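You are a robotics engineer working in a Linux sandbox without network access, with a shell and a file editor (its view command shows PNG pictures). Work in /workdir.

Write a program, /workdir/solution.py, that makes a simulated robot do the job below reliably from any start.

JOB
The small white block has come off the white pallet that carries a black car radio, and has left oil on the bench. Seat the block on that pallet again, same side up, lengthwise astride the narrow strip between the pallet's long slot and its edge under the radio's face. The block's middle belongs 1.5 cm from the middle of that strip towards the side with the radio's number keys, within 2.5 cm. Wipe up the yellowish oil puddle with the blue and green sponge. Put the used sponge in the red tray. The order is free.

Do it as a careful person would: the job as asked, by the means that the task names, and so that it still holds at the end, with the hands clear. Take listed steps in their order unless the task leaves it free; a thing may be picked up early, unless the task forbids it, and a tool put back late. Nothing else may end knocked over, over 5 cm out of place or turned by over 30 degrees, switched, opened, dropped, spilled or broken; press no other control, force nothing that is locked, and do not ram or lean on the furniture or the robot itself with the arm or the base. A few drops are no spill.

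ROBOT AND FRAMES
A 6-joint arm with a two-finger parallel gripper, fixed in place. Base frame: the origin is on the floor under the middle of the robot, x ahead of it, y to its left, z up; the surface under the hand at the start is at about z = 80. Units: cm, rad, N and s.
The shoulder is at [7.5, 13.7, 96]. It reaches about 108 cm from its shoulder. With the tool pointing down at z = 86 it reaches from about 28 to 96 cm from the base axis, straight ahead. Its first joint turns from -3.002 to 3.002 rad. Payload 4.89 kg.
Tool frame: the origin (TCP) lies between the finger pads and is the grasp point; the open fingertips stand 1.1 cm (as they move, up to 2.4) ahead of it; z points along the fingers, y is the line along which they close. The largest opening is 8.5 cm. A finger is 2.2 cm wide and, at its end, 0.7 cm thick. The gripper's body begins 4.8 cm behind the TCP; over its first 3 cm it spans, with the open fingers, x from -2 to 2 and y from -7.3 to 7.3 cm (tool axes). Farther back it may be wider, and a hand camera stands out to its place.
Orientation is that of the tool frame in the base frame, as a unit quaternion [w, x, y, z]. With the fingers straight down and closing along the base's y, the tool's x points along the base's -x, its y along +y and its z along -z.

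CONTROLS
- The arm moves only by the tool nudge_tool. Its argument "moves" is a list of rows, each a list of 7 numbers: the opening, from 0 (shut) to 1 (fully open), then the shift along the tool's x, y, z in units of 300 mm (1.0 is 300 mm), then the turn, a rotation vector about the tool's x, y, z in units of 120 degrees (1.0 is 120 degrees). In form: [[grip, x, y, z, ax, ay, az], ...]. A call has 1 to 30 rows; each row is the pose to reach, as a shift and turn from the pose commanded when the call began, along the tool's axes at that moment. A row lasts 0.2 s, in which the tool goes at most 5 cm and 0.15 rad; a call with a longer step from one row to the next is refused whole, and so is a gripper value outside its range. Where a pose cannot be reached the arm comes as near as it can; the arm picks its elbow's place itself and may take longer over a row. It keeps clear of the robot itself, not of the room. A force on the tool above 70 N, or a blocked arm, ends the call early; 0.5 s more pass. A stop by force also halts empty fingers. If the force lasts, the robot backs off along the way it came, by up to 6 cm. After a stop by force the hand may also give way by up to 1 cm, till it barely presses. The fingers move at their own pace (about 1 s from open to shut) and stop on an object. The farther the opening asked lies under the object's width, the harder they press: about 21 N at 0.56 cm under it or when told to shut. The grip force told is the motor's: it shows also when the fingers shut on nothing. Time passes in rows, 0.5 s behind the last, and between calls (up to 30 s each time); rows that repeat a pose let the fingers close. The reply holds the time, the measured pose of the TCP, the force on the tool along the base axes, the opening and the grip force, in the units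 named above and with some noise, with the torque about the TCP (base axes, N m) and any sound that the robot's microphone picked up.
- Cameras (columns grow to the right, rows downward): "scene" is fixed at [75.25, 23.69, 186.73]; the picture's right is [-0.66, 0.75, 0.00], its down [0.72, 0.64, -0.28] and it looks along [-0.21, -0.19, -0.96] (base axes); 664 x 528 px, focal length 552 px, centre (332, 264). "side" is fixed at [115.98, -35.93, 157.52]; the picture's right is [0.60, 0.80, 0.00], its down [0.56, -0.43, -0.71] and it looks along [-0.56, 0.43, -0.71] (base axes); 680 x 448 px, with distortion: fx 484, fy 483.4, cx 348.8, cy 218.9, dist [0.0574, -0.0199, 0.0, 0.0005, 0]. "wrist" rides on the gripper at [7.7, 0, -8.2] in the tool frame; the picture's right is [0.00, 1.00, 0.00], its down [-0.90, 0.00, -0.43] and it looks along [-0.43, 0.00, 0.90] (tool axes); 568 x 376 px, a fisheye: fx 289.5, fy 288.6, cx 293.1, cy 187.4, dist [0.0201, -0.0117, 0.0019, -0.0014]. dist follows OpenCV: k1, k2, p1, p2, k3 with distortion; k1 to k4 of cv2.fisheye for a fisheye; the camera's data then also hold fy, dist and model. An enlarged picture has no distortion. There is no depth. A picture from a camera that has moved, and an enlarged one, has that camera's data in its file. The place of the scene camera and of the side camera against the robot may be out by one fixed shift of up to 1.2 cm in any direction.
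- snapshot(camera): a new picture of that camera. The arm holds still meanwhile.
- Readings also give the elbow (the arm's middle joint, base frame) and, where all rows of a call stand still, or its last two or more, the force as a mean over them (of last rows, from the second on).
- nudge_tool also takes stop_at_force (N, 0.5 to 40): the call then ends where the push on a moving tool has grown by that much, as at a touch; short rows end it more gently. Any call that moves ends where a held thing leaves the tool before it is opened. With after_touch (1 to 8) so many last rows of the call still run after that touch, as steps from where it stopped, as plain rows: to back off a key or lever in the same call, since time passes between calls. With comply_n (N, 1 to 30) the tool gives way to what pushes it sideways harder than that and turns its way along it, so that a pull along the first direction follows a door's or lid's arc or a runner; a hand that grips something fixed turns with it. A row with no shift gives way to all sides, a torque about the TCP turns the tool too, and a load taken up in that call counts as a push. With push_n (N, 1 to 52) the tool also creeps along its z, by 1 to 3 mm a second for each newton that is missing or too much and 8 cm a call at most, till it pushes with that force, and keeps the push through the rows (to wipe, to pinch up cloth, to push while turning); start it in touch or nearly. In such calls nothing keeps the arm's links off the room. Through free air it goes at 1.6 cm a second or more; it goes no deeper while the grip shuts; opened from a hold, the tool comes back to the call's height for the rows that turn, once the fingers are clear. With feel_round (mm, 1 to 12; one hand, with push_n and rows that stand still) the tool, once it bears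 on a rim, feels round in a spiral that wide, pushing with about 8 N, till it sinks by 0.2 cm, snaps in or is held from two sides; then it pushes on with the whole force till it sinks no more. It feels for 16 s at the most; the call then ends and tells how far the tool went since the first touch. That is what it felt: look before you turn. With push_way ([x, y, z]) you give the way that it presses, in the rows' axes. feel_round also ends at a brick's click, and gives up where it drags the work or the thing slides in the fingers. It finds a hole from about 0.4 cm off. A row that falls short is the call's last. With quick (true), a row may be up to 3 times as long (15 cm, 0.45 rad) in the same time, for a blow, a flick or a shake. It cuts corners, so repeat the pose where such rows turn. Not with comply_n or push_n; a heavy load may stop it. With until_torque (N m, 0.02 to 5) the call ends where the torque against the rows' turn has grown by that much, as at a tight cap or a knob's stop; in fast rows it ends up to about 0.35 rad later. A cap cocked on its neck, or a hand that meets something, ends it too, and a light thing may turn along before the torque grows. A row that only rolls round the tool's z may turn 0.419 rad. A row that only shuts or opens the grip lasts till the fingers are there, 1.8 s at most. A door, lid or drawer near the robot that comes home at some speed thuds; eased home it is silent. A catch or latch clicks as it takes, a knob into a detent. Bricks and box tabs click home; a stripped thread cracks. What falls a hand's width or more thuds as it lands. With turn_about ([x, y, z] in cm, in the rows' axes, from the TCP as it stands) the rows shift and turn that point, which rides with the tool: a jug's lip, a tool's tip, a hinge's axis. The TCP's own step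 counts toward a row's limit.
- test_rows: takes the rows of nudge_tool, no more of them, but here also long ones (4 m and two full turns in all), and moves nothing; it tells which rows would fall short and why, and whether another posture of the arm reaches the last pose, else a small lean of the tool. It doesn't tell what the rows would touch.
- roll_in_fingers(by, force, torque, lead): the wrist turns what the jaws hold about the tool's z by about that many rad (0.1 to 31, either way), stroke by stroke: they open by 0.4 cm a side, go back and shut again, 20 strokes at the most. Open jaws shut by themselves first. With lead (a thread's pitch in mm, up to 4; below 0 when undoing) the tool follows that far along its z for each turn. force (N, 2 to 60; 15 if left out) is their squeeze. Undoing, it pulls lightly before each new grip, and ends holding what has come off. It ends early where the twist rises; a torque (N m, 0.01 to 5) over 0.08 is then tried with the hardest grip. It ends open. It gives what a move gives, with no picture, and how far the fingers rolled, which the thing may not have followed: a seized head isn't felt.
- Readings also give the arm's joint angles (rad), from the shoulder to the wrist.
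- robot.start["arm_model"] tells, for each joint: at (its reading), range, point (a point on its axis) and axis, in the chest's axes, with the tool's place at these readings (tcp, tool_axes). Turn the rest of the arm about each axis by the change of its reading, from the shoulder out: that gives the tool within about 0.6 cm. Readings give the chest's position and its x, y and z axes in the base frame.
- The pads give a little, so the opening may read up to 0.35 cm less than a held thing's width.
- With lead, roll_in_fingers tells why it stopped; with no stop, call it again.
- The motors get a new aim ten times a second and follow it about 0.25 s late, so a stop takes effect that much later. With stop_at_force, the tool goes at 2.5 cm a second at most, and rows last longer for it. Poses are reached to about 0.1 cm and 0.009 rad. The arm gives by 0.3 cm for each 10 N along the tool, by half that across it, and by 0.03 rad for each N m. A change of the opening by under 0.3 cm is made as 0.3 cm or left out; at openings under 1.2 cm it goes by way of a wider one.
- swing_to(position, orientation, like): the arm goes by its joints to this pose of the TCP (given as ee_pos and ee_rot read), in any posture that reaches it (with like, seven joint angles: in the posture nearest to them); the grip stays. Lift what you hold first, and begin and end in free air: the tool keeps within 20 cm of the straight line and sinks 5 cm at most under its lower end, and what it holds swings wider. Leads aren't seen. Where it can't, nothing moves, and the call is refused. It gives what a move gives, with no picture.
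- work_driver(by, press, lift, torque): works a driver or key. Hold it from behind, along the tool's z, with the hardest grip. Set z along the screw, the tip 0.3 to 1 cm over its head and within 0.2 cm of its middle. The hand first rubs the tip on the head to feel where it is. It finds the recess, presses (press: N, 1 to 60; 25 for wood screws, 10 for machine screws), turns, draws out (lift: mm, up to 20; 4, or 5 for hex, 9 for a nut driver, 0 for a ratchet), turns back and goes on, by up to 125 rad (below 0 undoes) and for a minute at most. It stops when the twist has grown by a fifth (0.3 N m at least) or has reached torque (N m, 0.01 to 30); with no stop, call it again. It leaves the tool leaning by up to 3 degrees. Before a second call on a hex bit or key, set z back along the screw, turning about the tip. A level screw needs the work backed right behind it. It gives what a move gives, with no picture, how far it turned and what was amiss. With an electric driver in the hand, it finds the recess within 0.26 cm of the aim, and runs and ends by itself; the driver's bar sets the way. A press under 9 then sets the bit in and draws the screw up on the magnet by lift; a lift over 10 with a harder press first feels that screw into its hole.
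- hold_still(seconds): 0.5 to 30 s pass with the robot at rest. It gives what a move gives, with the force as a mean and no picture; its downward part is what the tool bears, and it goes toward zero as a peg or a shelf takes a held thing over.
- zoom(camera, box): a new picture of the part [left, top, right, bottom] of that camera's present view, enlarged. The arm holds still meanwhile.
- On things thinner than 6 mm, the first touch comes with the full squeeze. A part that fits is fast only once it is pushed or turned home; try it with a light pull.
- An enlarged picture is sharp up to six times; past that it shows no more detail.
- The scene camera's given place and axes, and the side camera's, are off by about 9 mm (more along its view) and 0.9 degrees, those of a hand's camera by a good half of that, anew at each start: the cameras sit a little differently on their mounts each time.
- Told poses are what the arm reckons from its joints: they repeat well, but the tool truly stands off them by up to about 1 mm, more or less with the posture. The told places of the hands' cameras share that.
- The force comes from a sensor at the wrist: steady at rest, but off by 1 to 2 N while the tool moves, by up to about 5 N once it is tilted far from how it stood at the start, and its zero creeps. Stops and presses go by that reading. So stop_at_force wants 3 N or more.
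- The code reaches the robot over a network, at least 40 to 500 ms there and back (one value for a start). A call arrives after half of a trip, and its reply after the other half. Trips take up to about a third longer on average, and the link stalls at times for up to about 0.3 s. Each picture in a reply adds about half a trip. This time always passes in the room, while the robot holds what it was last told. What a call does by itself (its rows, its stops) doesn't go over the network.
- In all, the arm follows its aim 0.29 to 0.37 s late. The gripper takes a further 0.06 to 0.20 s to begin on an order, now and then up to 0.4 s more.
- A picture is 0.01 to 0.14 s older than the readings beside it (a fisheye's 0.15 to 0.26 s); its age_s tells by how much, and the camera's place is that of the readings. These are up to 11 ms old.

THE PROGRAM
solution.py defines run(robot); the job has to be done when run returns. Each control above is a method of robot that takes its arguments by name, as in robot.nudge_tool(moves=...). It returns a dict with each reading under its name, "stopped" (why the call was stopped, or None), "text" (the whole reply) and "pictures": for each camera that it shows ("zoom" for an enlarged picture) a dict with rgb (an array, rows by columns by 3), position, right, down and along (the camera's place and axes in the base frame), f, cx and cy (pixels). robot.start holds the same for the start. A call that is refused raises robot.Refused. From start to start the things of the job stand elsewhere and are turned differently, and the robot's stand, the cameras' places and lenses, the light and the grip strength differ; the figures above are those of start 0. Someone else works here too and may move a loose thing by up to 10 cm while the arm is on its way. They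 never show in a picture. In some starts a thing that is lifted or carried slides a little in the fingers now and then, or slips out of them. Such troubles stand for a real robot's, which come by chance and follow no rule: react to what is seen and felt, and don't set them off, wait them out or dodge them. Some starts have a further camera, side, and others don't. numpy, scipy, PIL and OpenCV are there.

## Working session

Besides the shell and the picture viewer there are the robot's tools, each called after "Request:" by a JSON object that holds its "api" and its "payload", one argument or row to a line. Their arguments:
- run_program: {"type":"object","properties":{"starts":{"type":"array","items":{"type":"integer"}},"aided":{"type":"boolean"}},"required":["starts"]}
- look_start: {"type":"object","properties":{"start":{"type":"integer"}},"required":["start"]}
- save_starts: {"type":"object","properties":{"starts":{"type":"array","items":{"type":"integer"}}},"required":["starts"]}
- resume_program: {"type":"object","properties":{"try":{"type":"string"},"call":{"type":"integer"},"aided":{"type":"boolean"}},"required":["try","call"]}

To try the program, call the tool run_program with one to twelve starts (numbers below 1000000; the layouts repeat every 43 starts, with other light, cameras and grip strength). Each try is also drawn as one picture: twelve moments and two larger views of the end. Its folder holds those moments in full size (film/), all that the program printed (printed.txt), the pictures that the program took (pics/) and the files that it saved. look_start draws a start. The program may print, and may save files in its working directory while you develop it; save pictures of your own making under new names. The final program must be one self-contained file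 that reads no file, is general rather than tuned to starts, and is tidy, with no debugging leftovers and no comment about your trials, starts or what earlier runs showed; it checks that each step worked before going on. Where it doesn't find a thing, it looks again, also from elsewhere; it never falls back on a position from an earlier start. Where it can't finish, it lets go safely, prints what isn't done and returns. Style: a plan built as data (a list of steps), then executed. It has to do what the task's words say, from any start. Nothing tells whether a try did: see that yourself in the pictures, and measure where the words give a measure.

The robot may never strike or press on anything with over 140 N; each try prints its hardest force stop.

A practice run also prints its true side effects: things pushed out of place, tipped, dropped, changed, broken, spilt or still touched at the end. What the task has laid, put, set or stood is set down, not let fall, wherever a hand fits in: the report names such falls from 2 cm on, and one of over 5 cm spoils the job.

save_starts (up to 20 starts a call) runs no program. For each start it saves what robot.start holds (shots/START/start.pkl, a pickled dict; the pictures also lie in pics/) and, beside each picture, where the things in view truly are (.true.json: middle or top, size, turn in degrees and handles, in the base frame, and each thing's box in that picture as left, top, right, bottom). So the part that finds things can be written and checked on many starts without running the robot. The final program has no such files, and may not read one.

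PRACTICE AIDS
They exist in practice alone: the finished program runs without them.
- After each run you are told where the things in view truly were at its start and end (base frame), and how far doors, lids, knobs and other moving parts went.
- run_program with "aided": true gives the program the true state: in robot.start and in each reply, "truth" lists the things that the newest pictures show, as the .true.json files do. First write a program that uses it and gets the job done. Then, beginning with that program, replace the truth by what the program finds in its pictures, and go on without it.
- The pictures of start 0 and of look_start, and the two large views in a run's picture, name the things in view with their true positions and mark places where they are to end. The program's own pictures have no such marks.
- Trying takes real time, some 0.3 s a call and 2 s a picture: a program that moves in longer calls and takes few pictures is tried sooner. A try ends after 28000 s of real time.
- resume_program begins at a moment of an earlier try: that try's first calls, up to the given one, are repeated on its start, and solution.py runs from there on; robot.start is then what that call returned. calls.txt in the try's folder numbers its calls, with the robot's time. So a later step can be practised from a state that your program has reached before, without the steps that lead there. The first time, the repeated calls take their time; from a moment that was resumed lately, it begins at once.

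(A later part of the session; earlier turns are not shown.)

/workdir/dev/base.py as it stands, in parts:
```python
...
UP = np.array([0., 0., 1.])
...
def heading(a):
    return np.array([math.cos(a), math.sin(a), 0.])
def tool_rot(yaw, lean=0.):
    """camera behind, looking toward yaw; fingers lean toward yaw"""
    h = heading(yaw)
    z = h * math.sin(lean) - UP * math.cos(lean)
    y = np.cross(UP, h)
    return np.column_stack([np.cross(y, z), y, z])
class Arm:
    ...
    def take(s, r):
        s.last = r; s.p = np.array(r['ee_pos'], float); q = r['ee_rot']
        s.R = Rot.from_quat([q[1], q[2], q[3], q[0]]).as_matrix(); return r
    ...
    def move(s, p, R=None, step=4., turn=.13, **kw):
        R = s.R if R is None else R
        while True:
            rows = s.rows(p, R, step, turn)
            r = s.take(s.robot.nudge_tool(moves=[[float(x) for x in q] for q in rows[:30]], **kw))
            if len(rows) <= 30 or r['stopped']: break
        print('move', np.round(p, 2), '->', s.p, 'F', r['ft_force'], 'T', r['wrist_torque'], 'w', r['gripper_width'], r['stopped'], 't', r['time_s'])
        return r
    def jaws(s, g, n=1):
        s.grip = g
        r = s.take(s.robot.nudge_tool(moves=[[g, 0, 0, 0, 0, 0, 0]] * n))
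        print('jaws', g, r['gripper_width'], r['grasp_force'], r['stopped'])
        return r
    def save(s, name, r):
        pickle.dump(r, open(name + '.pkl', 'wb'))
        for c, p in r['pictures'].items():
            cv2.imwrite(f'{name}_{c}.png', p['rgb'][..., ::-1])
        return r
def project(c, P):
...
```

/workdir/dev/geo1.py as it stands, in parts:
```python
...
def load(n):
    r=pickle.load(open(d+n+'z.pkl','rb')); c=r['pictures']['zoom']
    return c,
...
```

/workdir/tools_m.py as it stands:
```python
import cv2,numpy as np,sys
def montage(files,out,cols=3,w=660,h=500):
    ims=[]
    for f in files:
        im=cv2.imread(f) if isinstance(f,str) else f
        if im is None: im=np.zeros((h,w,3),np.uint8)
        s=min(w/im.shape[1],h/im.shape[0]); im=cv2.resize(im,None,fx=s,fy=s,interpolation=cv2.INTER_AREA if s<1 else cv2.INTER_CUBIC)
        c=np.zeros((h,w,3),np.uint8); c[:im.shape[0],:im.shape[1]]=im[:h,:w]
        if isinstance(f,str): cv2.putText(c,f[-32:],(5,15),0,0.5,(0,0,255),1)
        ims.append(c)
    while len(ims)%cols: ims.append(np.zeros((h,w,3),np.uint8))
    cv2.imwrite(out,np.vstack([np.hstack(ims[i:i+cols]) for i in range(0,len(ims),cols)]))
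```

View /workdir/tmp/a.png

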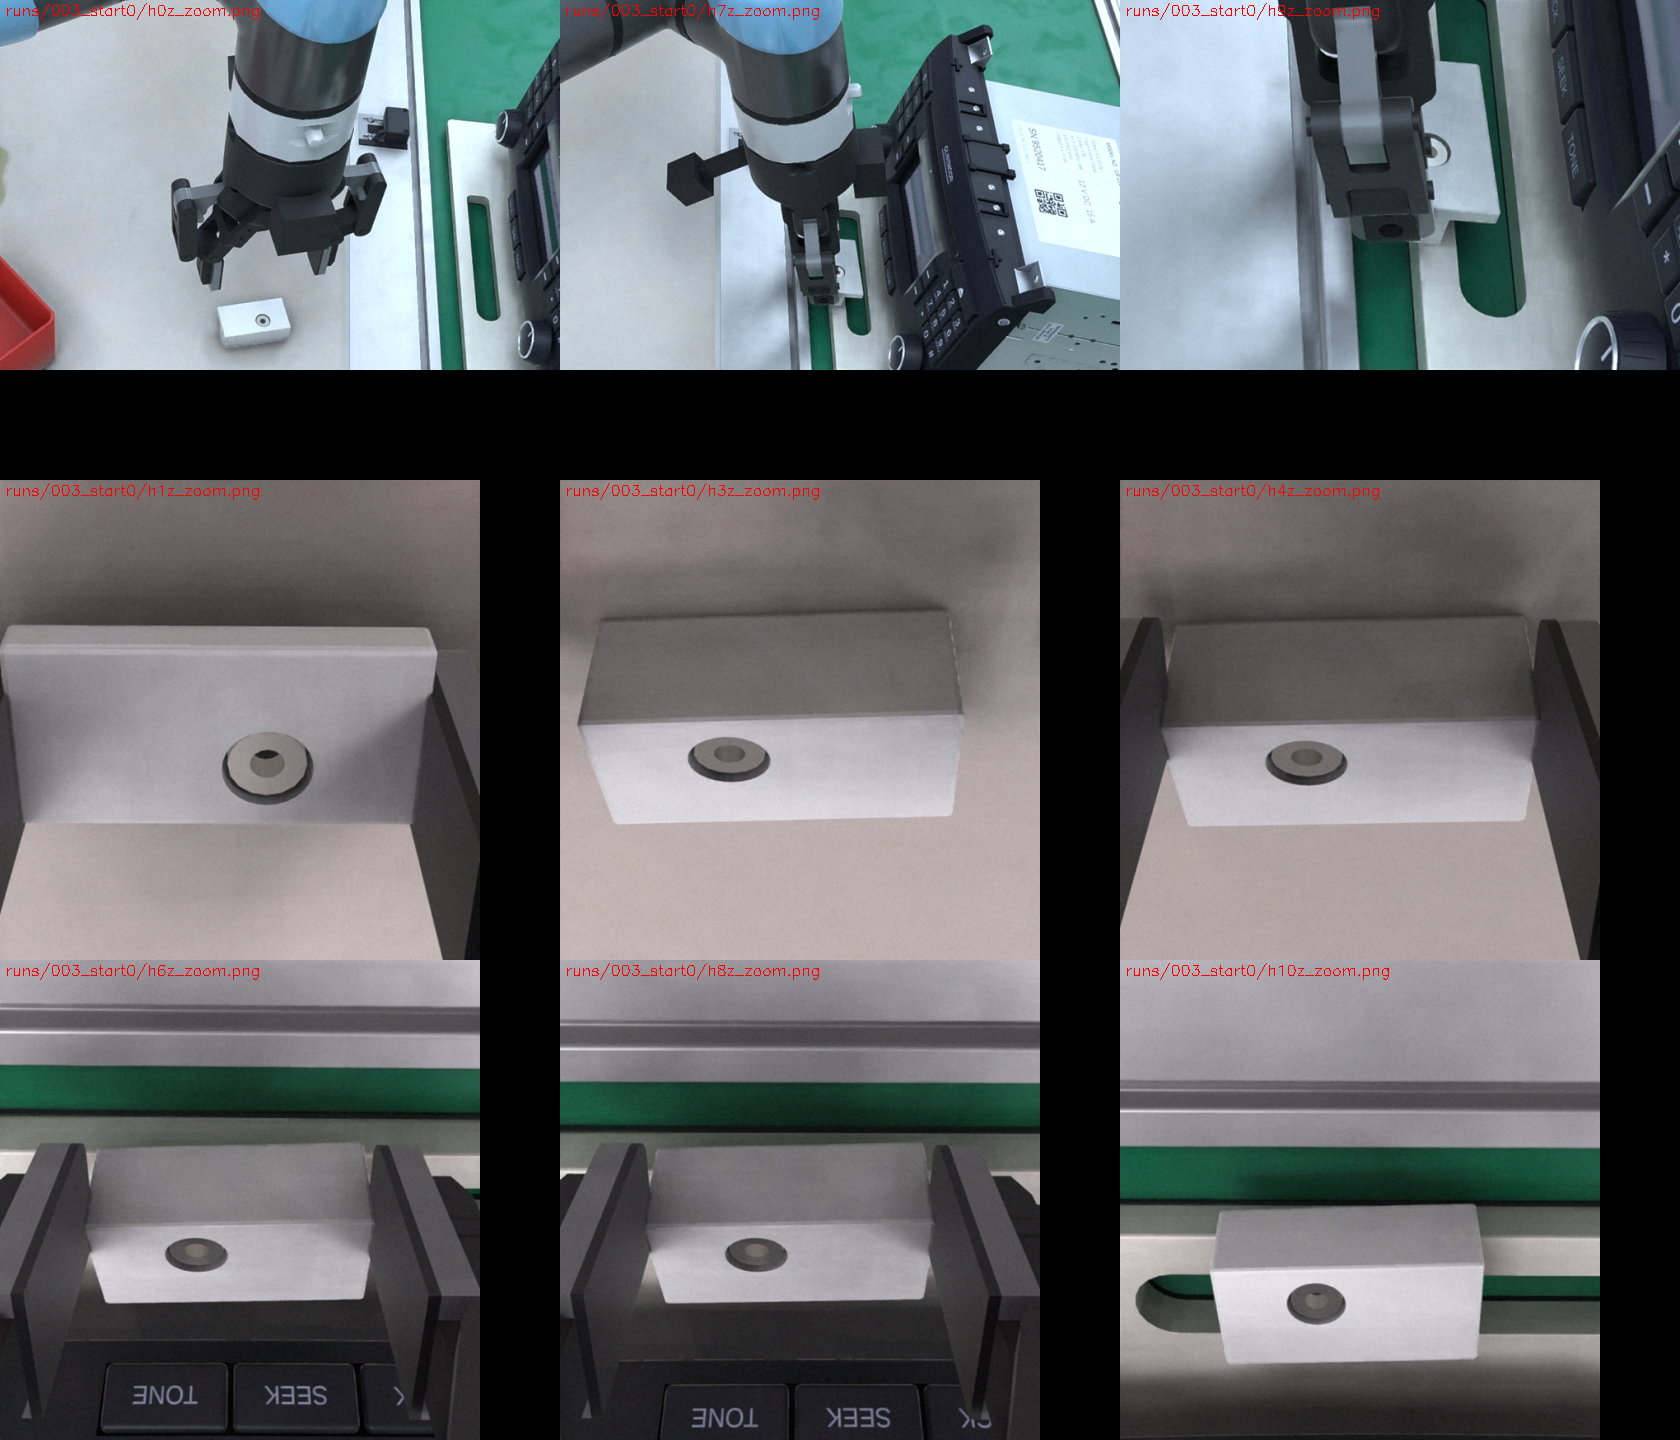

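```bash
cd /workdir; cat dev/base.py > solution.py; cat >> solution.py <<'E'

def run(robot):
    A = Arm(robot)
    T = {t['name']: t for t in robot.start['truth']}
    g = np.array(T['pallet front edge']['top']); gy = math.radians(T['pallet front edge']['yaw']) + math.pi / 2
    cams = robot.start['pictures']
    def upd(r):
        T.update({t['name']: t for t in r['truth']})
        b = T['small white edge block']; print('  B', b['centre'], b['yaw'], b['tilt'], 'S', T['sponge']['corners'])
    def zoom(name, cam, P, w):
        c = cams[cam]
        if cam == 'wrist':
            r = robot.snapshot(camera=cam); c = r['pictures'][cam]; A.save(name, r)
        u, v = project(c, P)
        try:
            r = robot.zoom(camera=cam, box=[int(u - w), int(v - w * .7), int(u + w), int(v + w * .7)]); A.save(name + 'z', r); upd(r)
        except robot.Refused as e: print('refused', e)
    def blk():
        b = T['small white edge block']; return np.array(b['centre']) - .9 * UP, math.radians(b['yaw'] + 90)
    def tcp(foot, R, n, z):
        h = np.cross(R[:, 1], UP)
        return foot + h * n + UP * z - 2.1 * R[:, 2]
    foot, lip = blk()
    R = tool_rot(lip - math.pi, 0.)
    A.jaws(.8)
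    A.move(tcp(foot, R, .3, 8), R)
    A.move(tcp(foot, R, .3, .5), R, step=2)
    A.jaws(.5)
    A.move(A.p + UP * 1, R, step=1)
    A.move(A.p, tool_rot(lip - math.pi - 1, 0))
    R = tool_rot(gy - math.pi, 0.)
    foot = np.array([75., 2, 80])
    A.move(tcp(foot, R, .3, 1.5), R)
    A.move(A.p - UP * 1.1, step=.3, stop_at_force=4)
    A.jaws(.8)
    A.move(A.p + UP * 10)
    A.move(A.p, tool_rot(gy - math.pi / 2, 0))
    zoom('k0', 'side', A.p + UP * 7, 90)
    zoom('k1', 'scene', A.p + UP * 7, 90)
    for i in range(3):
        R = tool_rot(gy, .35)
        A.move(tcp(foot, R, -.55, 7), R)
        zoom('h2', 'wrist', foot, 70)
        foot, lip = blk(); R = tool_rot(lip, .35)
        A.move(tcp(foot, R, -.7, 1.0), R, step=1.5)
        A.jaws(.5)
        zoom('h4', 'wrist', foot + UP, 70)
        foot, lip = blk(); off = A.R.T @ (foot - A.p)
        A.move(A.p + UP * 2, R, step=2)
        R = tool_rot(gy, .35)
        r = A.move(g - R @ off + UP * 2 - .12 * heading(gy), R, step=2)
        if not r['stopped']: break
        A.jaws(.8); A.move(A.p + UP * 5)
    zoom('h6', 'wrist', A.p + 2.5 * R[:, 2], 90)
    foot, lip = blk(); off = A.R.T @ (foot - A.p)
    A.move(g - R @ off + UP * 1.5 - .12 * heading(gy), R, step=2)
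    A.move(g - R @ off - UP * .4 - .12 * heading(gy), R, step=.1, stop_at_force=4)
    zoom('h7', 'side', A.p + UP * 7, 90)
    zoom('h8', 'wrist', A.p + 2.5 * R[:, 2], 90)
    zoom('h9', 'side', g, 40)
    A.move(A.p + .5 * heading(gy), R, step=.05, stop_at_force=3)
    zoom('h9b', 'wrist', A.p + 2.5 * R[:, 2], 90)
    A.jaws(.8)
    A.move(A.p - 6 * R[:, 2], R, step=2)
    zoom('h10', 'wrist', g, 70)
    zoom('h11', 'side', g, 40)
    A.move(g - 12 * heading(gy) + 20 * UP, R)
    # sponge
    s = np.array(T['sponge']['centre']); sy = math.atan2(4, 8)
    R = tool_rot(sy, 0)
    A.jaws(1.)
    A.move(s + UP * 12, R)
    zoom('w0', 'wrist', s, 120)
    A.move(s + UP * 1.4, R, step=2)
    for gg in (.7, .62, .55):
        A.jaws(gg)
    zoom('w1', 'side', s, 50)
    A.move(s + UP * 6, R, step=2)
    zoom('w2', 'side', s + UP * 5, 50)
    pud = np.array([60.7, -7.2, 80])
    zoom('w3', 'scene', pud, 60)
    R = tool_rot(math.radians(45), 0); d = heading(math.radians(135))
    A.move(pud + d * 8 + UP * 6, R)
    zoom('w4', 'wrist', pud, 200)
    A.move(pud + d * 8 + UP * 2, R, step=.25, stop_at_force=4)
    r = A.move(pud - d * 2 + UP * (A.p[2] - 80), R, step=1, push_n=6); print(r['text'])
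    zoom('w5', 'side', pud, 70)
    A.move(A.p + UP * 5)
    A.move(pud + d * 14 + UP * 12, R)
    zoom('w6', 'side', pud, 70)
    zoom('w7', 'wrist', pud, 200)
E
```

```text
(no output)
```

Request:
{"api": "run_program", "payload": {
  "starts": [0],
  "aided": true
}}

```text
start 0: the program ran to its end; ended at 97 s after 84 calls; force stops 0; side effects: sponge is still touched; picture: runs/004_start0/film.png
truly, at the start (base frame, cm): small white edge block middle [84.9, 0.9, 80.9], turned 63.0 degrees; pallet front edge top [90.7, 16.8, 80.0], turned -45.0 degrees; sponge middle [40.2, 12.0, 81.6]; reject tray middle [73.2, -20.3, 82.7], turned 4.0 degrees; scan button middle [46.9, 28.8, 82.6], slid to -0.0 (shut 0.0, open 0.2); yellow code scanner middle [47.7, 27.9, 81.3], turned -45.0 degrees; radio power key middle [87.0, 28.5, 93.6], slid to -0.0 (shut 0.0, open 0.1); radio fm key middle [86.2, 29.1, 92.0], slid to -0.0 (shut 0.0, open 0.1); radio am key middle [87.4, 27.6, 92.0], slid to -0.0 (shut 0.0, open 0.1); radio aux key middle [86.0, 29.0, 90.4], slid to -0.0 (shut 0.0, open 0.1); radio disc key middle [87.3, 27.5, 90.4], slid to -0.0 (shut 0.0, open 0.1); radio mute key middle [85.8, 28.8, 88.8], slid to -0.0 (shut 0.0, open 0.1); radio upper left soft key middle [88.9, 25.5, 90.2], slid to -0.0 (shut 0.0, open 0.1); radio test key middle [87.1, 27.3, 88.8], slid to -0.0 (shut 0.0, open 0.1); radio lower left soft key middle [88.7, 25.3, 88.1], slid to -0.0 (shut 0.0, open 0.1); radio volume knob middle [85.7, 27.4, 85.5], turned to 0.0 degrees (shut 0.0, open 270.0)
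truly, at the end (base frame, cm): small white edge block middle [90.8, 16.9, 80.9], turned -45.0 degrees; pallet front edge top [90.7, 16.8, 80.0], turned -45.0 degrees; sponge middle [50.7, 2.6, 89.9]; reject tray middle [73.2, -20.3, 82.7], turned 4.0 degrees; yellow code scanner middle [47.7, 27.9, 81.3], turned -45.0 degrees; scan button middle [46.9, 28.8, 82.6], slid to -0.0 (shut 0.0, open 0.2); radio volume knob middle [85.7, 27.4, 85.5], turned to 0.0 degrees (shut 0.0, open 270.0); radio mute key middle [85.8, 28.8, 88.8], slid to -0.0 (shut 0.0, open 0.1); radio aux key middle [86.0, 29.0, 90.4], slid to -0.0 (shut 0.0, open 0.1); radio test key middle [87.1, 27.3, 88.8], slid to -0.0 (shut 0.0, open 0.1); radio disc key middle [87.3, 27.5, 90.4], slid to -0.0 (shut 0.0, open 0.1); radio fm key middle [86.2, 29.1, 92.0], slid to -0.0 (shut 0.0, open 0.1); radio am key middle [87.4, 27.6, 92.0], slid to -0.0 (shut 0.0, open 0.1); radio lower left soft key middle [88.7, 25.3, 88.1], slid to -0.0 (shut 0.0, open 0.1); radio upper left soft key middle [88.9, 25.5, 90.2], slid to -0.0 (shut 0.0, open 0.1); radio power key middle [87.0, 28.5, 93.6], slid to -0.0 (shut 0.0, open 0.1)
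truly, parts that move: scan button slides from 0 (shut) to 2 (open) mm: -0 at the start, -0 to -0 on the way, -0 at the end; radio power key slides from 0 (shut) to 1 (open) mm: -0 at the start, -0 to -0 on the way, -0 at the end; radio fm key slides from 0 (shut) to 1 (open) mm: -0 at the start, -0 to -0 on the way, -0 at the end; radio am key slides from 0 (shut) to 1 (open) mm: -0 at the start, -0 to -0 on the way, -0 at the end; radio aux key slides from 0 (shut) to 1 (open) mm: -0 at the start, -0 to -0 on the way, -0 at the end; radio disc key slides from 0 (shut) to 1 (open) mm: -0 at the start, -0 to -0 on the way, -0 at the end; radio mute key slides from 0 (shut) to 1 (open) mm: -0 at the start, -0 to -0 on the way, -0 at the end; radio upper left soft key slides from 0 (shut) to 1 (open) mm: -0 at the start, -0 to -0 on the way, -0 at the end
8, 16.9, 80.9] -45.0 0 S [[42.8, 16.7, 80.3], [34.8, 12.7, 82.9], [37.5, 7.3, 80.3], [45.5, 11.4, 80.3]]
move [ 82.21   8.31 100.  ] -> [82.2   8.34 99.97] F [-1.4, 1.4, -1.7] T [-0.15, -0.26, -0.08] w 6.81 None t 69.1
jaws 1.0 8.51 0.2 None
move [40.2 12.  93.6] -> [40.14 11.86 93.54] F [0.1, 0.1, 0.8] T [0.0, 0.0, 0.0] w 8.51 None t 73.7
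  B [90.8, 16.9, 80.9] -45.0 0 S [[42.8, 16.7, 80.3], [34.8, 12.7, 82.9], [37.5, 7.3, 80.3], [45.5, 11.4, 80.3]]
move [40.2 12.  83. ] -> [40.28 12.01 83.05] F [0.3, 0.2, 1.0] T [-0.02, 0.03, 0.02] w 8.51 None t 76.2
jaws 0.7 5.99 3.0 None
jaws 0.62 5.4 4.8 None
jaws 0.55 4.85 7.2 None
  B [90.8, 16.9, 80.9] -45.0 0 S [[42.8, 16.7, 80.3], [34.9, 12.7, 80.3], [37.6, 7.3, 80.3], [45.5, 11.3, 80.3]]
move [40.2 12.  87.6] -> [40.16 12.04 87.49] F [-0.3, 0.8, -0.2] T [-0.1, -0.05, 0.0] w 4.85 None t 84.2
  B [90.8, 16.9, 80.9] -45.0 0 S [[42.6, 16.7, 84.1], [34.8, 12.8, 84.1], [37.5, 7.2, 84.2], [45.3, 11.1, 84.1]]
  B [90.8, 16.9, 80.9] -45.0 0 S [[42.6, 16.7, 84.1], [34.8, 12.8, 84.1], [37.5, 7.2, 84.2], [45.3, 11.1, 84.1]]
move [55.04 -1.54 86.  ] -> [55.09 -1.58 85.99] F [0.4, 0.0, 0.5] T [-0.01, 0.05, -0.01] w 4.85 None t 86.7
refused -39 is not a number from 0 to 568
move [55.04 -1.54 82.  ] -> [55.08 -1.54 83.49] F [-0.7, 0.2, 2.0] T [-0.03, -0.09, 0.0] w 4.85 stopped in row 13: the force on the tool changed by as much as was asked; the commanded pose now lies on the row's line, as far along as the tool got t 90.3
move [62.11 -8.61 83.49] -> [62.08 -8.59 83.17] F [-1.3, 1.8, 4.3] T [0.03, 0.05, 0.0] w 4.88 None t 93.1
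time_s: 93.1
ee_pos: [62.08, -8.59, 83.17]
ee_rot: [-0.002, -0.384, 0.924, 0.0]
ft_force: [-1.3, 1.8, 4.3]
wrist_torque: [0.03, 0.05, 0.0]
gripper_width: 4.88
grasp_force: 6.6
joint angles: [-0.389, 0.417, 0.0, 1.929, 2.342, 1.573, -1.176]
elbow: [22.18, -5.9, 134.8]
joints allow a turn about the tool's z of: [4.189, -1.745]
chest position: [-0.01, -0.0, 96.01]
chest axes: [[1.0, 0.0, 0.0001], [0.0, 1.0, 0.0], [-0.0001, 0.0, 1.0]]
  B [90.8, 16.9, 80.9] -45.0 0 S [[67.2, -7.6, 82.8], [62.9, -3.3, 80.4], [56.6, -9.6, 80.4], [61.0, -13.9, 82.9]]
move [62.08 -8.59 88.17] -> [62.14 -8.57 88.06] F [-0.9, -0.1, 0.5] T [0.02, -0.13, -0.01] w 4.85 None t 94.6
move [50.8  2.7 92. ] -> [50.77  2.67 91.96] F [-0.2, 0.1, 0.4] T [0.01, -0.03, 0.01] w 4.85 None t 96.4
  B [90.8, 16.9, 80.9] -45.0 0 S [[56.0, 3.5, 88.6], [51.6, 7.9, 88.6], [45.4, 1.7, 88.6], [49.9, -2.7, 88.7]]
refused -74 is not a number from 0 to 568
```

```bash
cd /workdir; sed -E "s/ S \[\[.*//" runs/004_start0/printed.txt | cut -c1-150 | head -60; python3 -c "
from tools_m import *
d='runs/004_start0/'
montage([d+n+'z_zoom.png' for n in ['k0','k1','h7','h8','h10','h11','w1','w3','w6']]+[d+'w0_wrist.png',d+'w4_wrist.png',d+'w7_wrist.png'],'tmp/a.png',w=560,h=380)"
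```

```text
jaws 0.8 6.85 0.0 None
move [85.17  0.76 90.1 ] -> [85.16  0.74 90.05] F [0.7, 0.5, -0.8] T [-0.08, 0.09, 0.01] w 6.85 None t 4.0
move [85.17  0.76 82.6 ] -> [85.18  0.75 82.64] F [0.6, 0.3, 0.0] T [-0.03, 0.09, 0.0] w 6.85 None t 5.6
jaws 0.5 5.0 21.0 None
move [85.18  0.75 83.67] -> [85.17  0.76 83.64] F [0.2, -0.2, -0.1] T [0.04, 0.03, -0.01] w 5.0 None t 9.0
move [85.17  0.76 83.64] -> [85.19  0.77 83.64] F [0.7, 0.0, 0.1] T [0.0, 0.09, 0.0] w 5.0 None t 11.4
move [74.79  1.79 83.6 ] -> [74.83  1.83 83.6 ] F [0.5, -0.1, 0.6] T [0.04, 0.07, 0.02] w 5.0 None t 13.6
move [74.83  1.83 82.5 ] -> [74.84  1.82 83.57] F [0.2, -0.3, 0.1] T [0.04, 0.01, 0.01] w 5.0 stopped in row 3: the force on the tool changed by as mu
jaws 0.8 6.85 0.1 None
move [74.84  1.82 93.58] -> [74.78  1.87 93.61] F [0.4, 0.0, -0.8] T [0.01, 0.05, 0.0] w 6.85 None t 17.6
move [74.78  1.87 93.61] -> [74.77  1.87 93.6 ] F [0.3, -0.4, -0.2] T [0.05, 0.04, 0.01] w 6.85 None t 21.1
  B [75.2, 2.1, 80.9] -45.0 0
  B [75.2, 2.1, 80.9] -45.0 0
move [74.1   1.1  88.97] -> [74.11  1.06 88.96] F [-2.5, 0.3, -2.0] T [0.0, -0.43, -0.06] w 6.85 None t 25.0
  B [75.2, 2.1, 80.9] -45.0 0
move [74.2   1.1  82.97] -> [74.22  1.11 82.98] F [-1.4, 0.8, -1.3] T [-0.09, -0.25, -0.06] w 6.85 None t 27.1
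jaws 0.5 5.0 20.2 None
  B [75.2, 2.1, 80.9] -45.0 0
move [74.22  1.11 84.94] -> [74.16  1.18 84.96] F [-1.1, 0.8, -2.6] T [-0.05, -0.25, -0.04] w 5.0 None t 30.6
move [89.62 15.73 84.94] -> [74.66  1.65 84.97] F [-1.9, 1.0, -2.2] T [-0.07, -0.38, -0.07] w 4.25 stopped in row 1: the held thing left the tool; the
jaws 0.8 6.85 0.1 None
move [74.67  1.66 89.98] -> [74.66  1.66 90.02] F [-1.9, 1.6, -1.9] T [-0.18, -0.34, -0.1] w 6.85 None t 34.2
move [74.3   1.2  88.97] -> [74.28  1.18 88.98] F [-1.6, 1.1, -1.2] T [-0.11, -0.28, -0.06] w 6.85 None t 35.2
  B [74.9, 2.2, 80.9] -45.0 0
move [73.9   1.2  82.97] -> [73.8   1.22 82.94] F [-1.7, 0.3, -1.4] T [-0.02, -0.32, -0.03] w 6.85 None t 37.5
jaws 0.5 5.0 20.5 None
  B [74.9, 2.3, 80.9] -45.0 0
move [73.81  1.21 84.95] -> [73.82  1.2  84.94] F [-2.0, -0.1, -1.8] T [0.04, -0.35, -0.04] w 5.0 None t 41.1
move [89.5  15.64 84.94] -> [79.76  6.59 84.97] F [-2.1, -0.1, -2.2] T [0.07, -0.39, -0.05] w 4.25 stopped in row 5: the held thing left the tool; the
jaws 0.8 6.85 0.1 None
move [79.76  6.62 89.94] -> [79.71  6.64 89.98] F [-1.5, 1.1, -1.9] T [-0.1, -0.29, -0.06] w 6.85 None t 45.2
move [74.    1.4  88.97] -> [74.01  1.37 88.96] F [-1.3, 0.5, -1.7] T [-0.04, -0.25, -0.05] w 6.85 None t 46.4
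  B [76.4, 4.3, 80.7] -39.0 45
move [75.51  3.2  82.77] -> [75.51  3.14 82.76] F [-1.6, 1.1, -1.5] T [-0.11, -0.29, -0.06] w 6.85 None t 48.7
jaws 0.5 5.0 20.7 None
  B [76.5, 4.3, 80.7] -39.0 45
move [75.53  3.13 84.79] -> [75.51  3.15 84.79] F [-2.1, 0.3, -2.7] T [0.03, -0.4, -0.06] w 5.0 None t 52.5
move [89.51 15.66 84.99] -> [89.44 15.73 85.03] F [-1.9, 1.1, -2.1] T [-0.11, -0.35, -0.07] w 5.0 None t 55.2
  B [90.5, 16.8, 82.9] -45.0 44
move [89.56 15.65 84.53] -> [89.53 15.66 84.49] F [-1.2, 0.5, -1.9] T [-0.03, -0.24, -0.02] w 5.0 None t 56.8
move [89.56 15.65 82.63] -> [89.56 15.68 84.01] F [-2.1, 1.0, -0.7] T [-0.11, -0.39, -0.09] w 5.0 stopped in row 9: the force on the tool changed by a
  B [90.6, 16.7, 81.9] -45.0 45
  B [90.6, 16.7, 81.9] -45.0 45
  B [90.6, 16.7, 81.9] -45.0 45
move [89.91 16.03 84.01] -> [89.95 16.03 84.  ] F [-1.9, 0.7, -1.9] T [-0.05, -0.34, -0.06] w 5.0 None t 63.2
  B [91.0, 17.1, 81.9] -45.0 44
jaws 0.8 6.81 0.1 None
move [88.51 14.58 89.65] -> [88.47 14.59 89.62] F [-0.9, 0.7, -2.0] T [-0.05, -0.23, -0.02] w 6.81 None t 66.7
  B [90.8, 16.9, 80.9] -45.0 0
  B [90.8, 16.9, 80.9] -45.0 0
move [ 82.21   8.31 100.  ] -> [82.2   8.34 99.97] F [-1.4, 1.4, -1.7] T [-0.15, -0.26, -0.08] w 6.81 None t 69.1
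jaws 1.0 8.51 0.2 None
move [40.2 12.  93.6] -> [40.14 11.86 93.54] F [0.1, 0.1, 0.8] T [0.0, 0.0, 0.0] w 8.51 None t 73.7
  B [90.8, 16.9, 80.9] -45.0 0
move [40.2 12.  83. ] -> [40.28 12.01 83.05] F [0.3, 0.2, 1.0] T [-0.02, 0.03, 0.02] w 8.51 None t 76.2
jaws 0.7 5.99 3.0 None
jaws 0.62 5.4 4.8 None
jaws 0.55 4.85 7.2 None
  B [90.8, 16.9, 80.9] -45.0 0
move [40.2 12.  87.6] -> [40.16 12.04 87.49] F [-0.3, 0.8, -0.2] T [-0.1, -0.05, 0.0] w 4.85 None t 84.2
```

View /workdir/tmp/a.png

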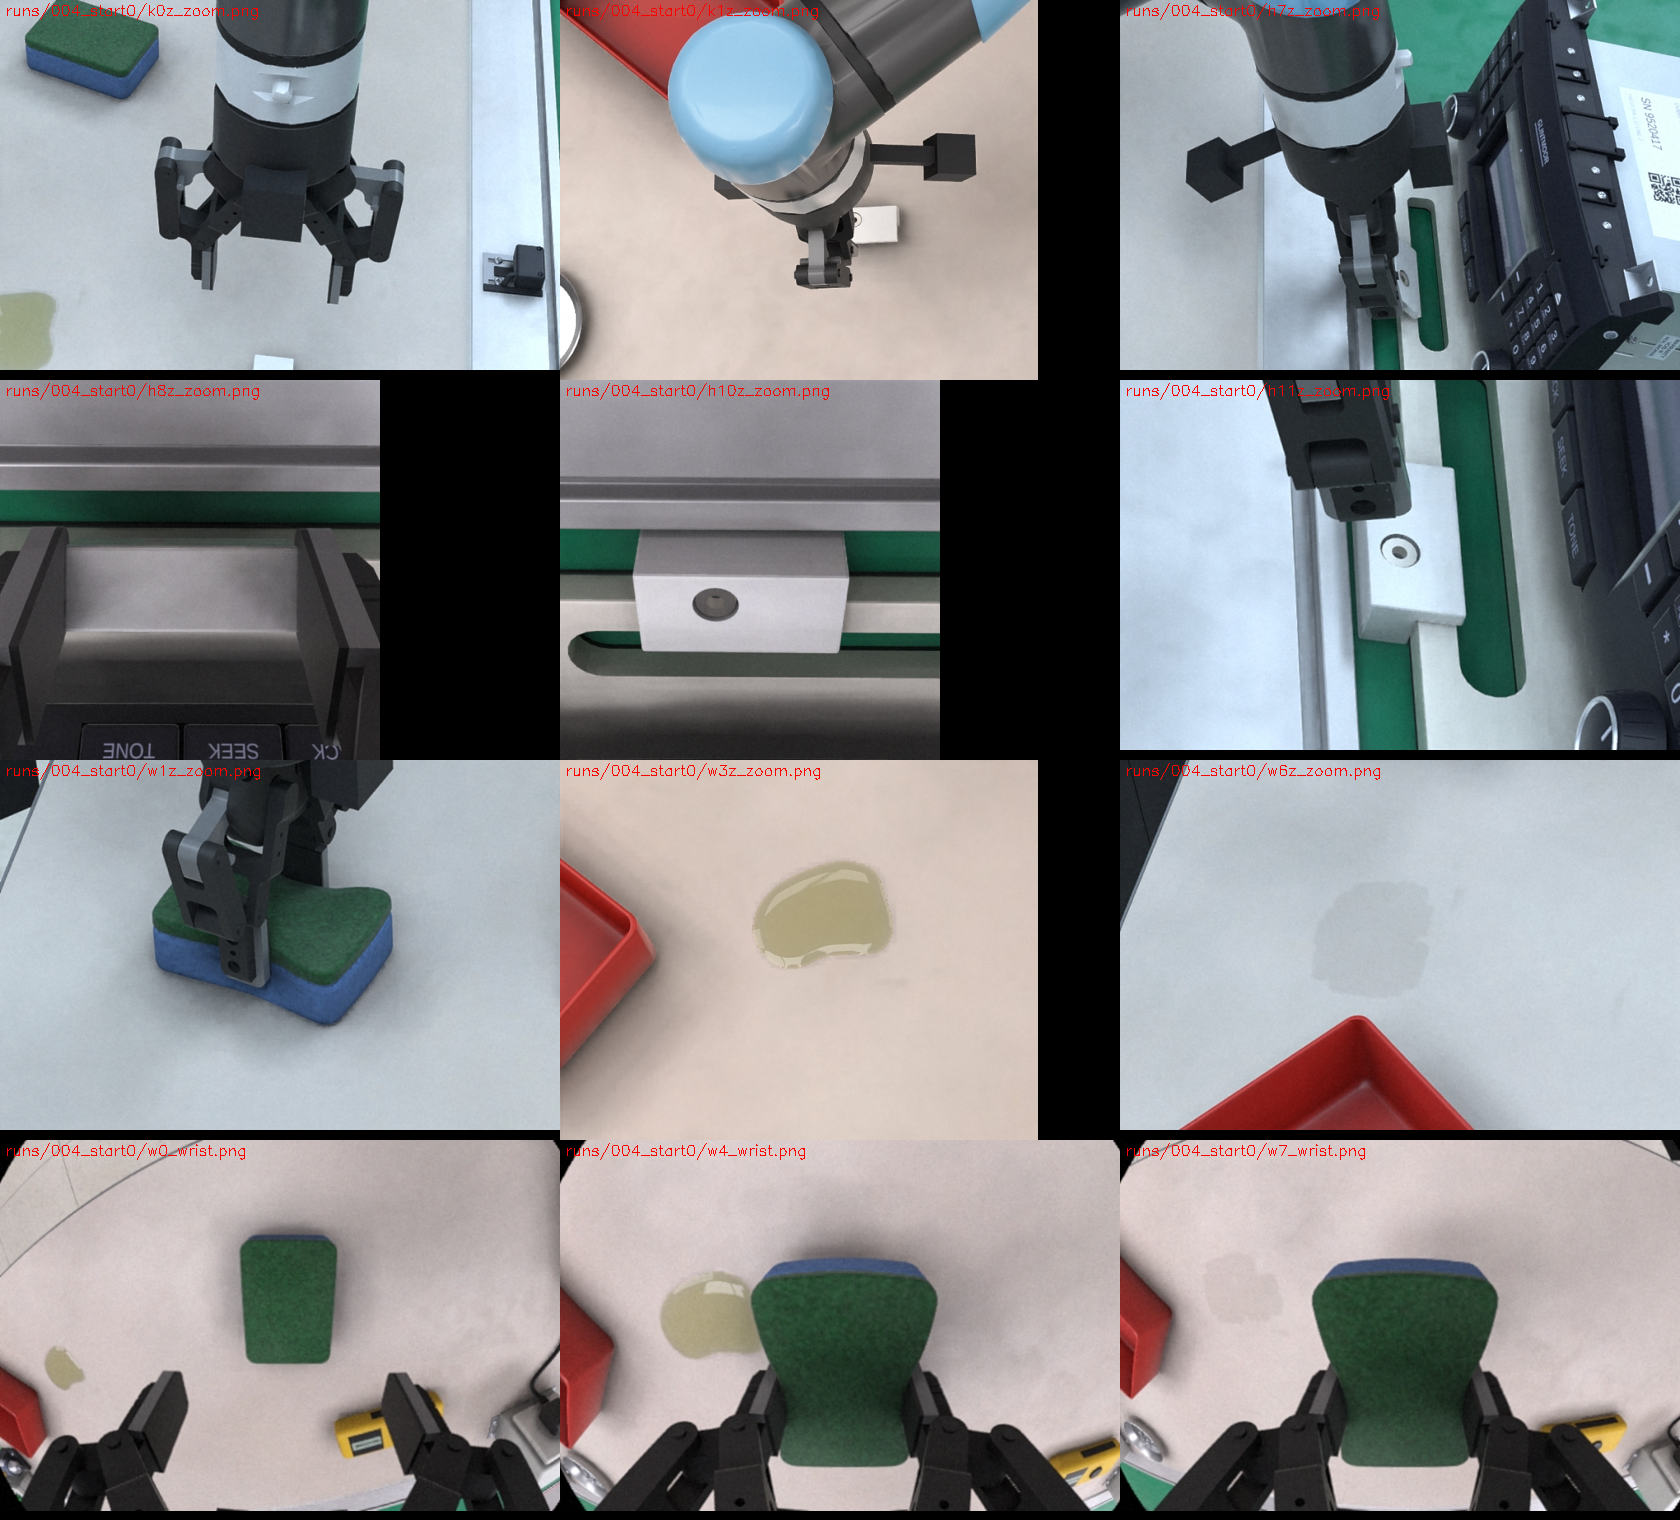

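```bash
cd /workdir; cat dev/base.py > solution.py; cat >> solution.py <<'E'

def run(robot):
    A = Arm(robot)
    cams = robot.start['pictures']
    def mount():
        c = robot.snapshot(camera='wrist')['pictures']['wrist']
        A.take(robot.hold_still(seconds=.5))
        print('mount', np.round(A.R.T @ (c['position'] - A.p), 3), np.round(A.R.T @ c['along'], 4), A.p, A.last['joint angles'])
    def zoom(name, cam, P, w):
        c = cams[cam]
        u, v = project(c, P)
        r = robot.zoom(camera=cam, box=[int(u - w), int(v - w * .66), int(u + w), int(v + w * .66)]); r['p'] = A.p; r['R'] = A.R; A.save(name, r)
    mount()
    P = np.array([68., 5, 96]); d = cams['side']['position'] - P
    yaw = math.atan2(d[1], d[0]); el = math.atan2(d[2], np.hypot(d[0], d[1]))
    R = tool_rot(yaw, el)
    A.move(P, R); mount()
    for i, g in enumerate((1., .75, .55)):
        A.jaws(g); zoom(f'm{i}', 'side', P - 5 * R[:, 2], 130)
    R = R @ Rot.from_rotvec([0, 0, -math.pi / 2]).as_matrix()
    A.move(P, R); mount()
    zoom('m3', 'side', P - 5 * R[:, 2], 130)
    A.jaws(1.)
    t = np.array([73.2, -20.3, 80])
    R = tool_rot(math.radians(4), -.3)
    A.move(t + [9, 0, 20], R); mount()
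    r = robot.zoom(camera='wrist', box=[140, 20, 440, 320]); A.save('t0', r)
    A.move(np.array([52., -2, 100]), tool_rot(0, 0)); mount()
E
```

```text
(no output)
```

Request:
{"api": "run_program", "payload": {
  "starts": [0]
}}

```text
start 0: the program ran to its end; ended at 25 s after 23 calls; force stops 0; side effects: sponge was laid on the spill, not wiped over it; picture: runs/005_start0/film.png
truly, at the start (base frame, cm): small white edge block middle [84.9, 0.9, 80.9], turned 63.0 degrees; pallet front edge top [90.7, 16.8, 80.0], turned -45.0 degrees; sponge middle [40.2, 12.0, 81.6]; reject tray middle [73.2, -20.3, 82.7], turned 4.0 degrees; scan button middle [46.9, 28.8, 82.6], slid to -0.0 (shut 0.0, open 0.2); yellow code scanner middle [47.7, 27.9, 81.3], turned -45.0 degrees; radio power key middle [87.0, 28.5, 93.6], slid to -0.0 (shut 0.0, open 0.1); radio fm key middle [86.2, 29.1, 92.0], slid to -0.0 (shut 0.0, open 0.1); radio am key middle [87.4, 27.6, 92.0], slid to -0.0 (shut 0.0, open 0.1); radio aux key middle [86.0, 29.0, 90.4], slid to -0.0 (shut 0.0, open 0.1); radio disc key middle [87.3, 27.5, 90.4], slid to -0.0 (shut 0.0, open 0.1); radio mute key middle [85.8, 28.8, 88.8], slid to -0.0 (shut 0.0, open 0.1); radio upper left soft key middle [88.9, 25.5, 90.2], slid to -0.0 (shut 0.0, open 0.1); radio test key middle [87.1, 27.3, 88.8], slid to -0.0 (shut 0.0, open 0.1); radio lower left soft key middle [88.7, 25.3, 88.1], slid to -0.0 (shut 0.0, open 0.1); radio volume knob middle [85.7, 27.4, 85.5], turned to 0.0 degrees (shut 0.0, open 270.0)
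truly, at the end (base frame, cm): small white edge block middle [84.9, 0.9, 80.9], turned 63.0 degrees; pallet front edge top [90.7, 16.8, 80.0], turned -45.0 degrees; sponge middle [40.2, 12.0, 81.6]; reject tray middle [73.2, -20.3, 82.7], turned 4.0 degrees; yellow code scanner middle [47.7, 27.9, 81.3], turned -45.0 degrees; scan button middle [46.9, 28.8, 82.6], slid to -0.0 (shut 0.0, open 0.2)
truly, parts that move: scan button slides from 0 (shut) to 2 (open) mm: -0 at the start, -0 to -0 on the way, -0 at the end; radio power key slides from 0 (shut) to 1 (open) mm: -0 at the start, -0 to -0 on the way, -0 at the end; radio fm key slides from 0 (shut) to 1 (open) mm: -0 at the start, -0 to -0 on the way, -0 at the end; radio am key slides from 0 (shut) to 1 (open) mm: -0 at the start, -0 to -0 on the way, -0 at the end; radio aux key slides from 0 (shut) to 1 (open) mm: -0 at the start, -0 to -0 on the way, -0 at the end; radio disc key slides from 0 (shut) to 1 (open) mm: -0 at the start, -0 to -0 on the way, -0 at the end; radio mute key slides from 0 (shut) to 1 (open) mm: -0 at the start, -0 to -0 on the way, -0 at the end; radio upper left soft key slides from 0 (shut) to 1 (open) mm: -0 at the start, -0 to -0 on the way, -0 at the end
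mount [ 7.74 -0.11 -8.14] [-4.303e-01  3.000e-04  9.027e-01] [ 55.41   7.96 111.73] [-0.112, -0.021, 0.0, 1.656, 1.635, 1.571, -0.112]
move [68.  5. 96.] -> [67.95  5.04 96.01] F [-1.8, 1.1, 0.2] T [-0.15, -0.23, 0.1] w 8.51 None t 3.8
mount [ 7.677 -0.094 -8.137] [-4.318e-01 -8.000e-04  9.019e-01] [67.97  5.04 95.96] [0.052, 0.353, 0.0, 2.028, 2.997, 2.07, 0.593]
jaws 1.0 8.51 0.1 None
jaws 0.75 6.44 0.1 None
jaws 0.55 4.74 0.0 None
move [68.  5. 96.] -> [68.01  4.97 95.99] F [-2.1, 1.2, -0.3] T [-0.17, -0.28, 0.13] w 4.74 None t 13.5
mount [ 7.774 -0.069 -8.122] [-0.4318  0.0014  0.902 ] [68.01  4.96 96.  ] [0.054, 0.354, 0.0, 2.025, 2.997, 2.08, -0.974]
jaws 1.0 8.51 0.1 None
move [ 82.2 -20.3 100. ] -> [ 82.23 -20.34  99.9 ] F [1.8, -0.3, 1.9] T [0.06, 0.22, -0.03] w 8.51 None t 19.7
mount [ 7.786 -0.095 -8.106] [-4.309e-01 -8.000e-04  9.023e-01] [ 82.24 -20.34  99.92] [-0.391, 1.045, 0.0, 0.309, 1.082, 1.7, -0.443]
move [ 52.  -2. 100.] -> [51.85 -2.01 99.94] F [0.4, -0.1, 0.3] T [0.03, 0.06, 0.0] w 8.51 None t 24.0
mount [ 7.761 -0.051 -8.15 ] [-0.4323 -0.0013  0.9017] [51.89 -2.06 99.96] [-0.342, -0.059, 0.0, 2.002, 1.943, 1.567, -0.347]
```

Request:
{"api": "save_starts", "payload": {
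  "starts": [43,44,45,46,47,48,49,50,51,52,53,54,55,56,57,58,59,60,61,62]
}}

```text
shots/43: start.pkl, pics/000_scene.true.json, pics/000_wrist.true.json, pics/000_side.true.json
shots/44: start.pkl, pics/000_scene.true.json, pics/000_wrist.true.json, pics/000_side.true.json
shots/45: start.pkl, pics/000_scene.true.json, pics/000_wrist.true.json, pics/000_side.true.json
shots/46: start.pkl, pics/000_scene.true.json, pics/000_wrist.true.json, pics/000_side.true.json
shots/47: start.pkl, pics/000_scene.true.json, pics/000_wrist.true.json, pics/000_side.true.json
shots/48: start.pkl, pics/000_scene.true.json, pics/000_wrist.true.json, pics/000_side.true.json
shots/49: start.pkl, pics/000_scene.true.json, pics/000_wrist.true.json, pics/000_side.true.json
shots/50: start.pkl, pics/000_scene.true.json, pics/000_wrist.true.json, pics/000_side.true.json
shots/51: start.pkl, pics/000_scene.true.json, pics/000_wrist.true.json, pics/000_side.true.json
shots/52: start.pkl, pics/000_scene.true.json, pics/000_wrist.true.json, pics/000_side.true.json
shots/53: start.pkl, pics/000_scene.true.json, pics/000_wrist.true.json, pics/000_side.true.json
shots/54: start.pkl, pics/000_scene.true.json, pics/000_wrist.true.json, pics/000_side.true.json
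shots/55: start.pkl, pics/000_scene.true.json, pics/000_wrist.true.json, pics/000_side.true.json
shots/56: start.pkl, pics/000_scene.true.json, pics/000_wrist.true.json, pics/000_side.true.json
shots/57: start.pkl, pics/000_scene.true.json, pics/000_wrist.true.json, pics/000_side.true.json
shots/58: start.pkl, pics/000_scene.true.json, pics/000_wrist.true.json, pics/000_side.true.json
shots/59: start.pkl, pics/000_scene.true.json, pics/000_wrist.true.json, pics/000_side.true.json
shots/60: start.pkl, pics/000_scene.true.json, pics/000_wrist.true.json, pics/000_side.true.json
shots/61: start.pkl, pics/000_scene.true.json, pics/000_wrist.true.json, pics/000_side.true.json
shots/62: start.pkl, pics/000_scene.true.json, pics/000_wrist.true.json, pics/000_side.true.json
```

```bash
cd /workdir; cat > dev/hand.py <<'E'
import sys; sys.path.insert(0,'dev')
from base import *
d='runs/005_start0/'
def proj(c,P):
    q=P-c['position']; z=q@c['along']; return (c['cx']+c['f']*(q@c['right'])/z).astype('f4'),(c['cy']+c['f']*(q@c['down'])/z).astype('f4')
ims=[]
for n,ax in [('m0',1),('m1',1),('m2',1),('m3',0)]:
    r=pickle.load(open(d+n+'.pkl','rb')); c=r['pictures']['zoom']; S=20
    a,z=np.meshgrid(np.arange(-12,12,1/S),np.arange(-16,5,1/S))
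    P=r['p']+a[...,None]*r['R'][:,ax]+z[...,None]*r['R'][:,2]
    im=cv2.remap(c['rgb'][...,::-1].copy(),*proj(c,P),cv2.INTER_CUBIC)
    for k in range(-12,12,2): cv2.line(im,((k+12)*S,0),((k+12)*S,999),(0,0,255) if k==0 else (0,200,255),1); cv2.putText(im,str(k),((k+12)*S+2,410),0,.4,(0,0,255))
    for k in range(-16,5,2): cv2.line(im,(0,(k+16)*S),(999,(k+16)*S),(0,0,255) if k==0 else (0,200,255),1); cv2.putText(im,str(k),(0,(k+16)*S-2),0,.4,(0,0,255))
    ims.append(im)
c=pickle.load(open(d+'t0.pkl','rb'))['pictures']['zoom']
for zz in (85.5,80.25):
    a,b=np.meshgrid(np.arange(-12,12,1/S),np.arange(-10.5,10.5,1/S)); y=math.radians(4)
    P=np.array([73.2,-20.3,zz])+a[...,None]*heading(y+math.pi/2)+b[...,None]*heading(y)
    im=cv2.remap(c['rgb'][...,::-1].copy(),*proj(c,P),cv2.INTER_CUBIC)
    for k in (-8,0,8): cv2.line(im,((k+12)*S,0),((k+12)*S,999),(0,200,255),1)
    for k in (-5.5,0,5.5): cv2.line(im,(0,int((k+10.5)*S)),(999,int((k+10.5)*S)),(0,200,255),1)
    ims.append(im)
cv2.imwrite('tmp/a.png',np.vstack([np.hstack(ims[:3]),np.hstack(ims[3:])]))
E
python3 dev/hand.py
```

```text
(no output)
```

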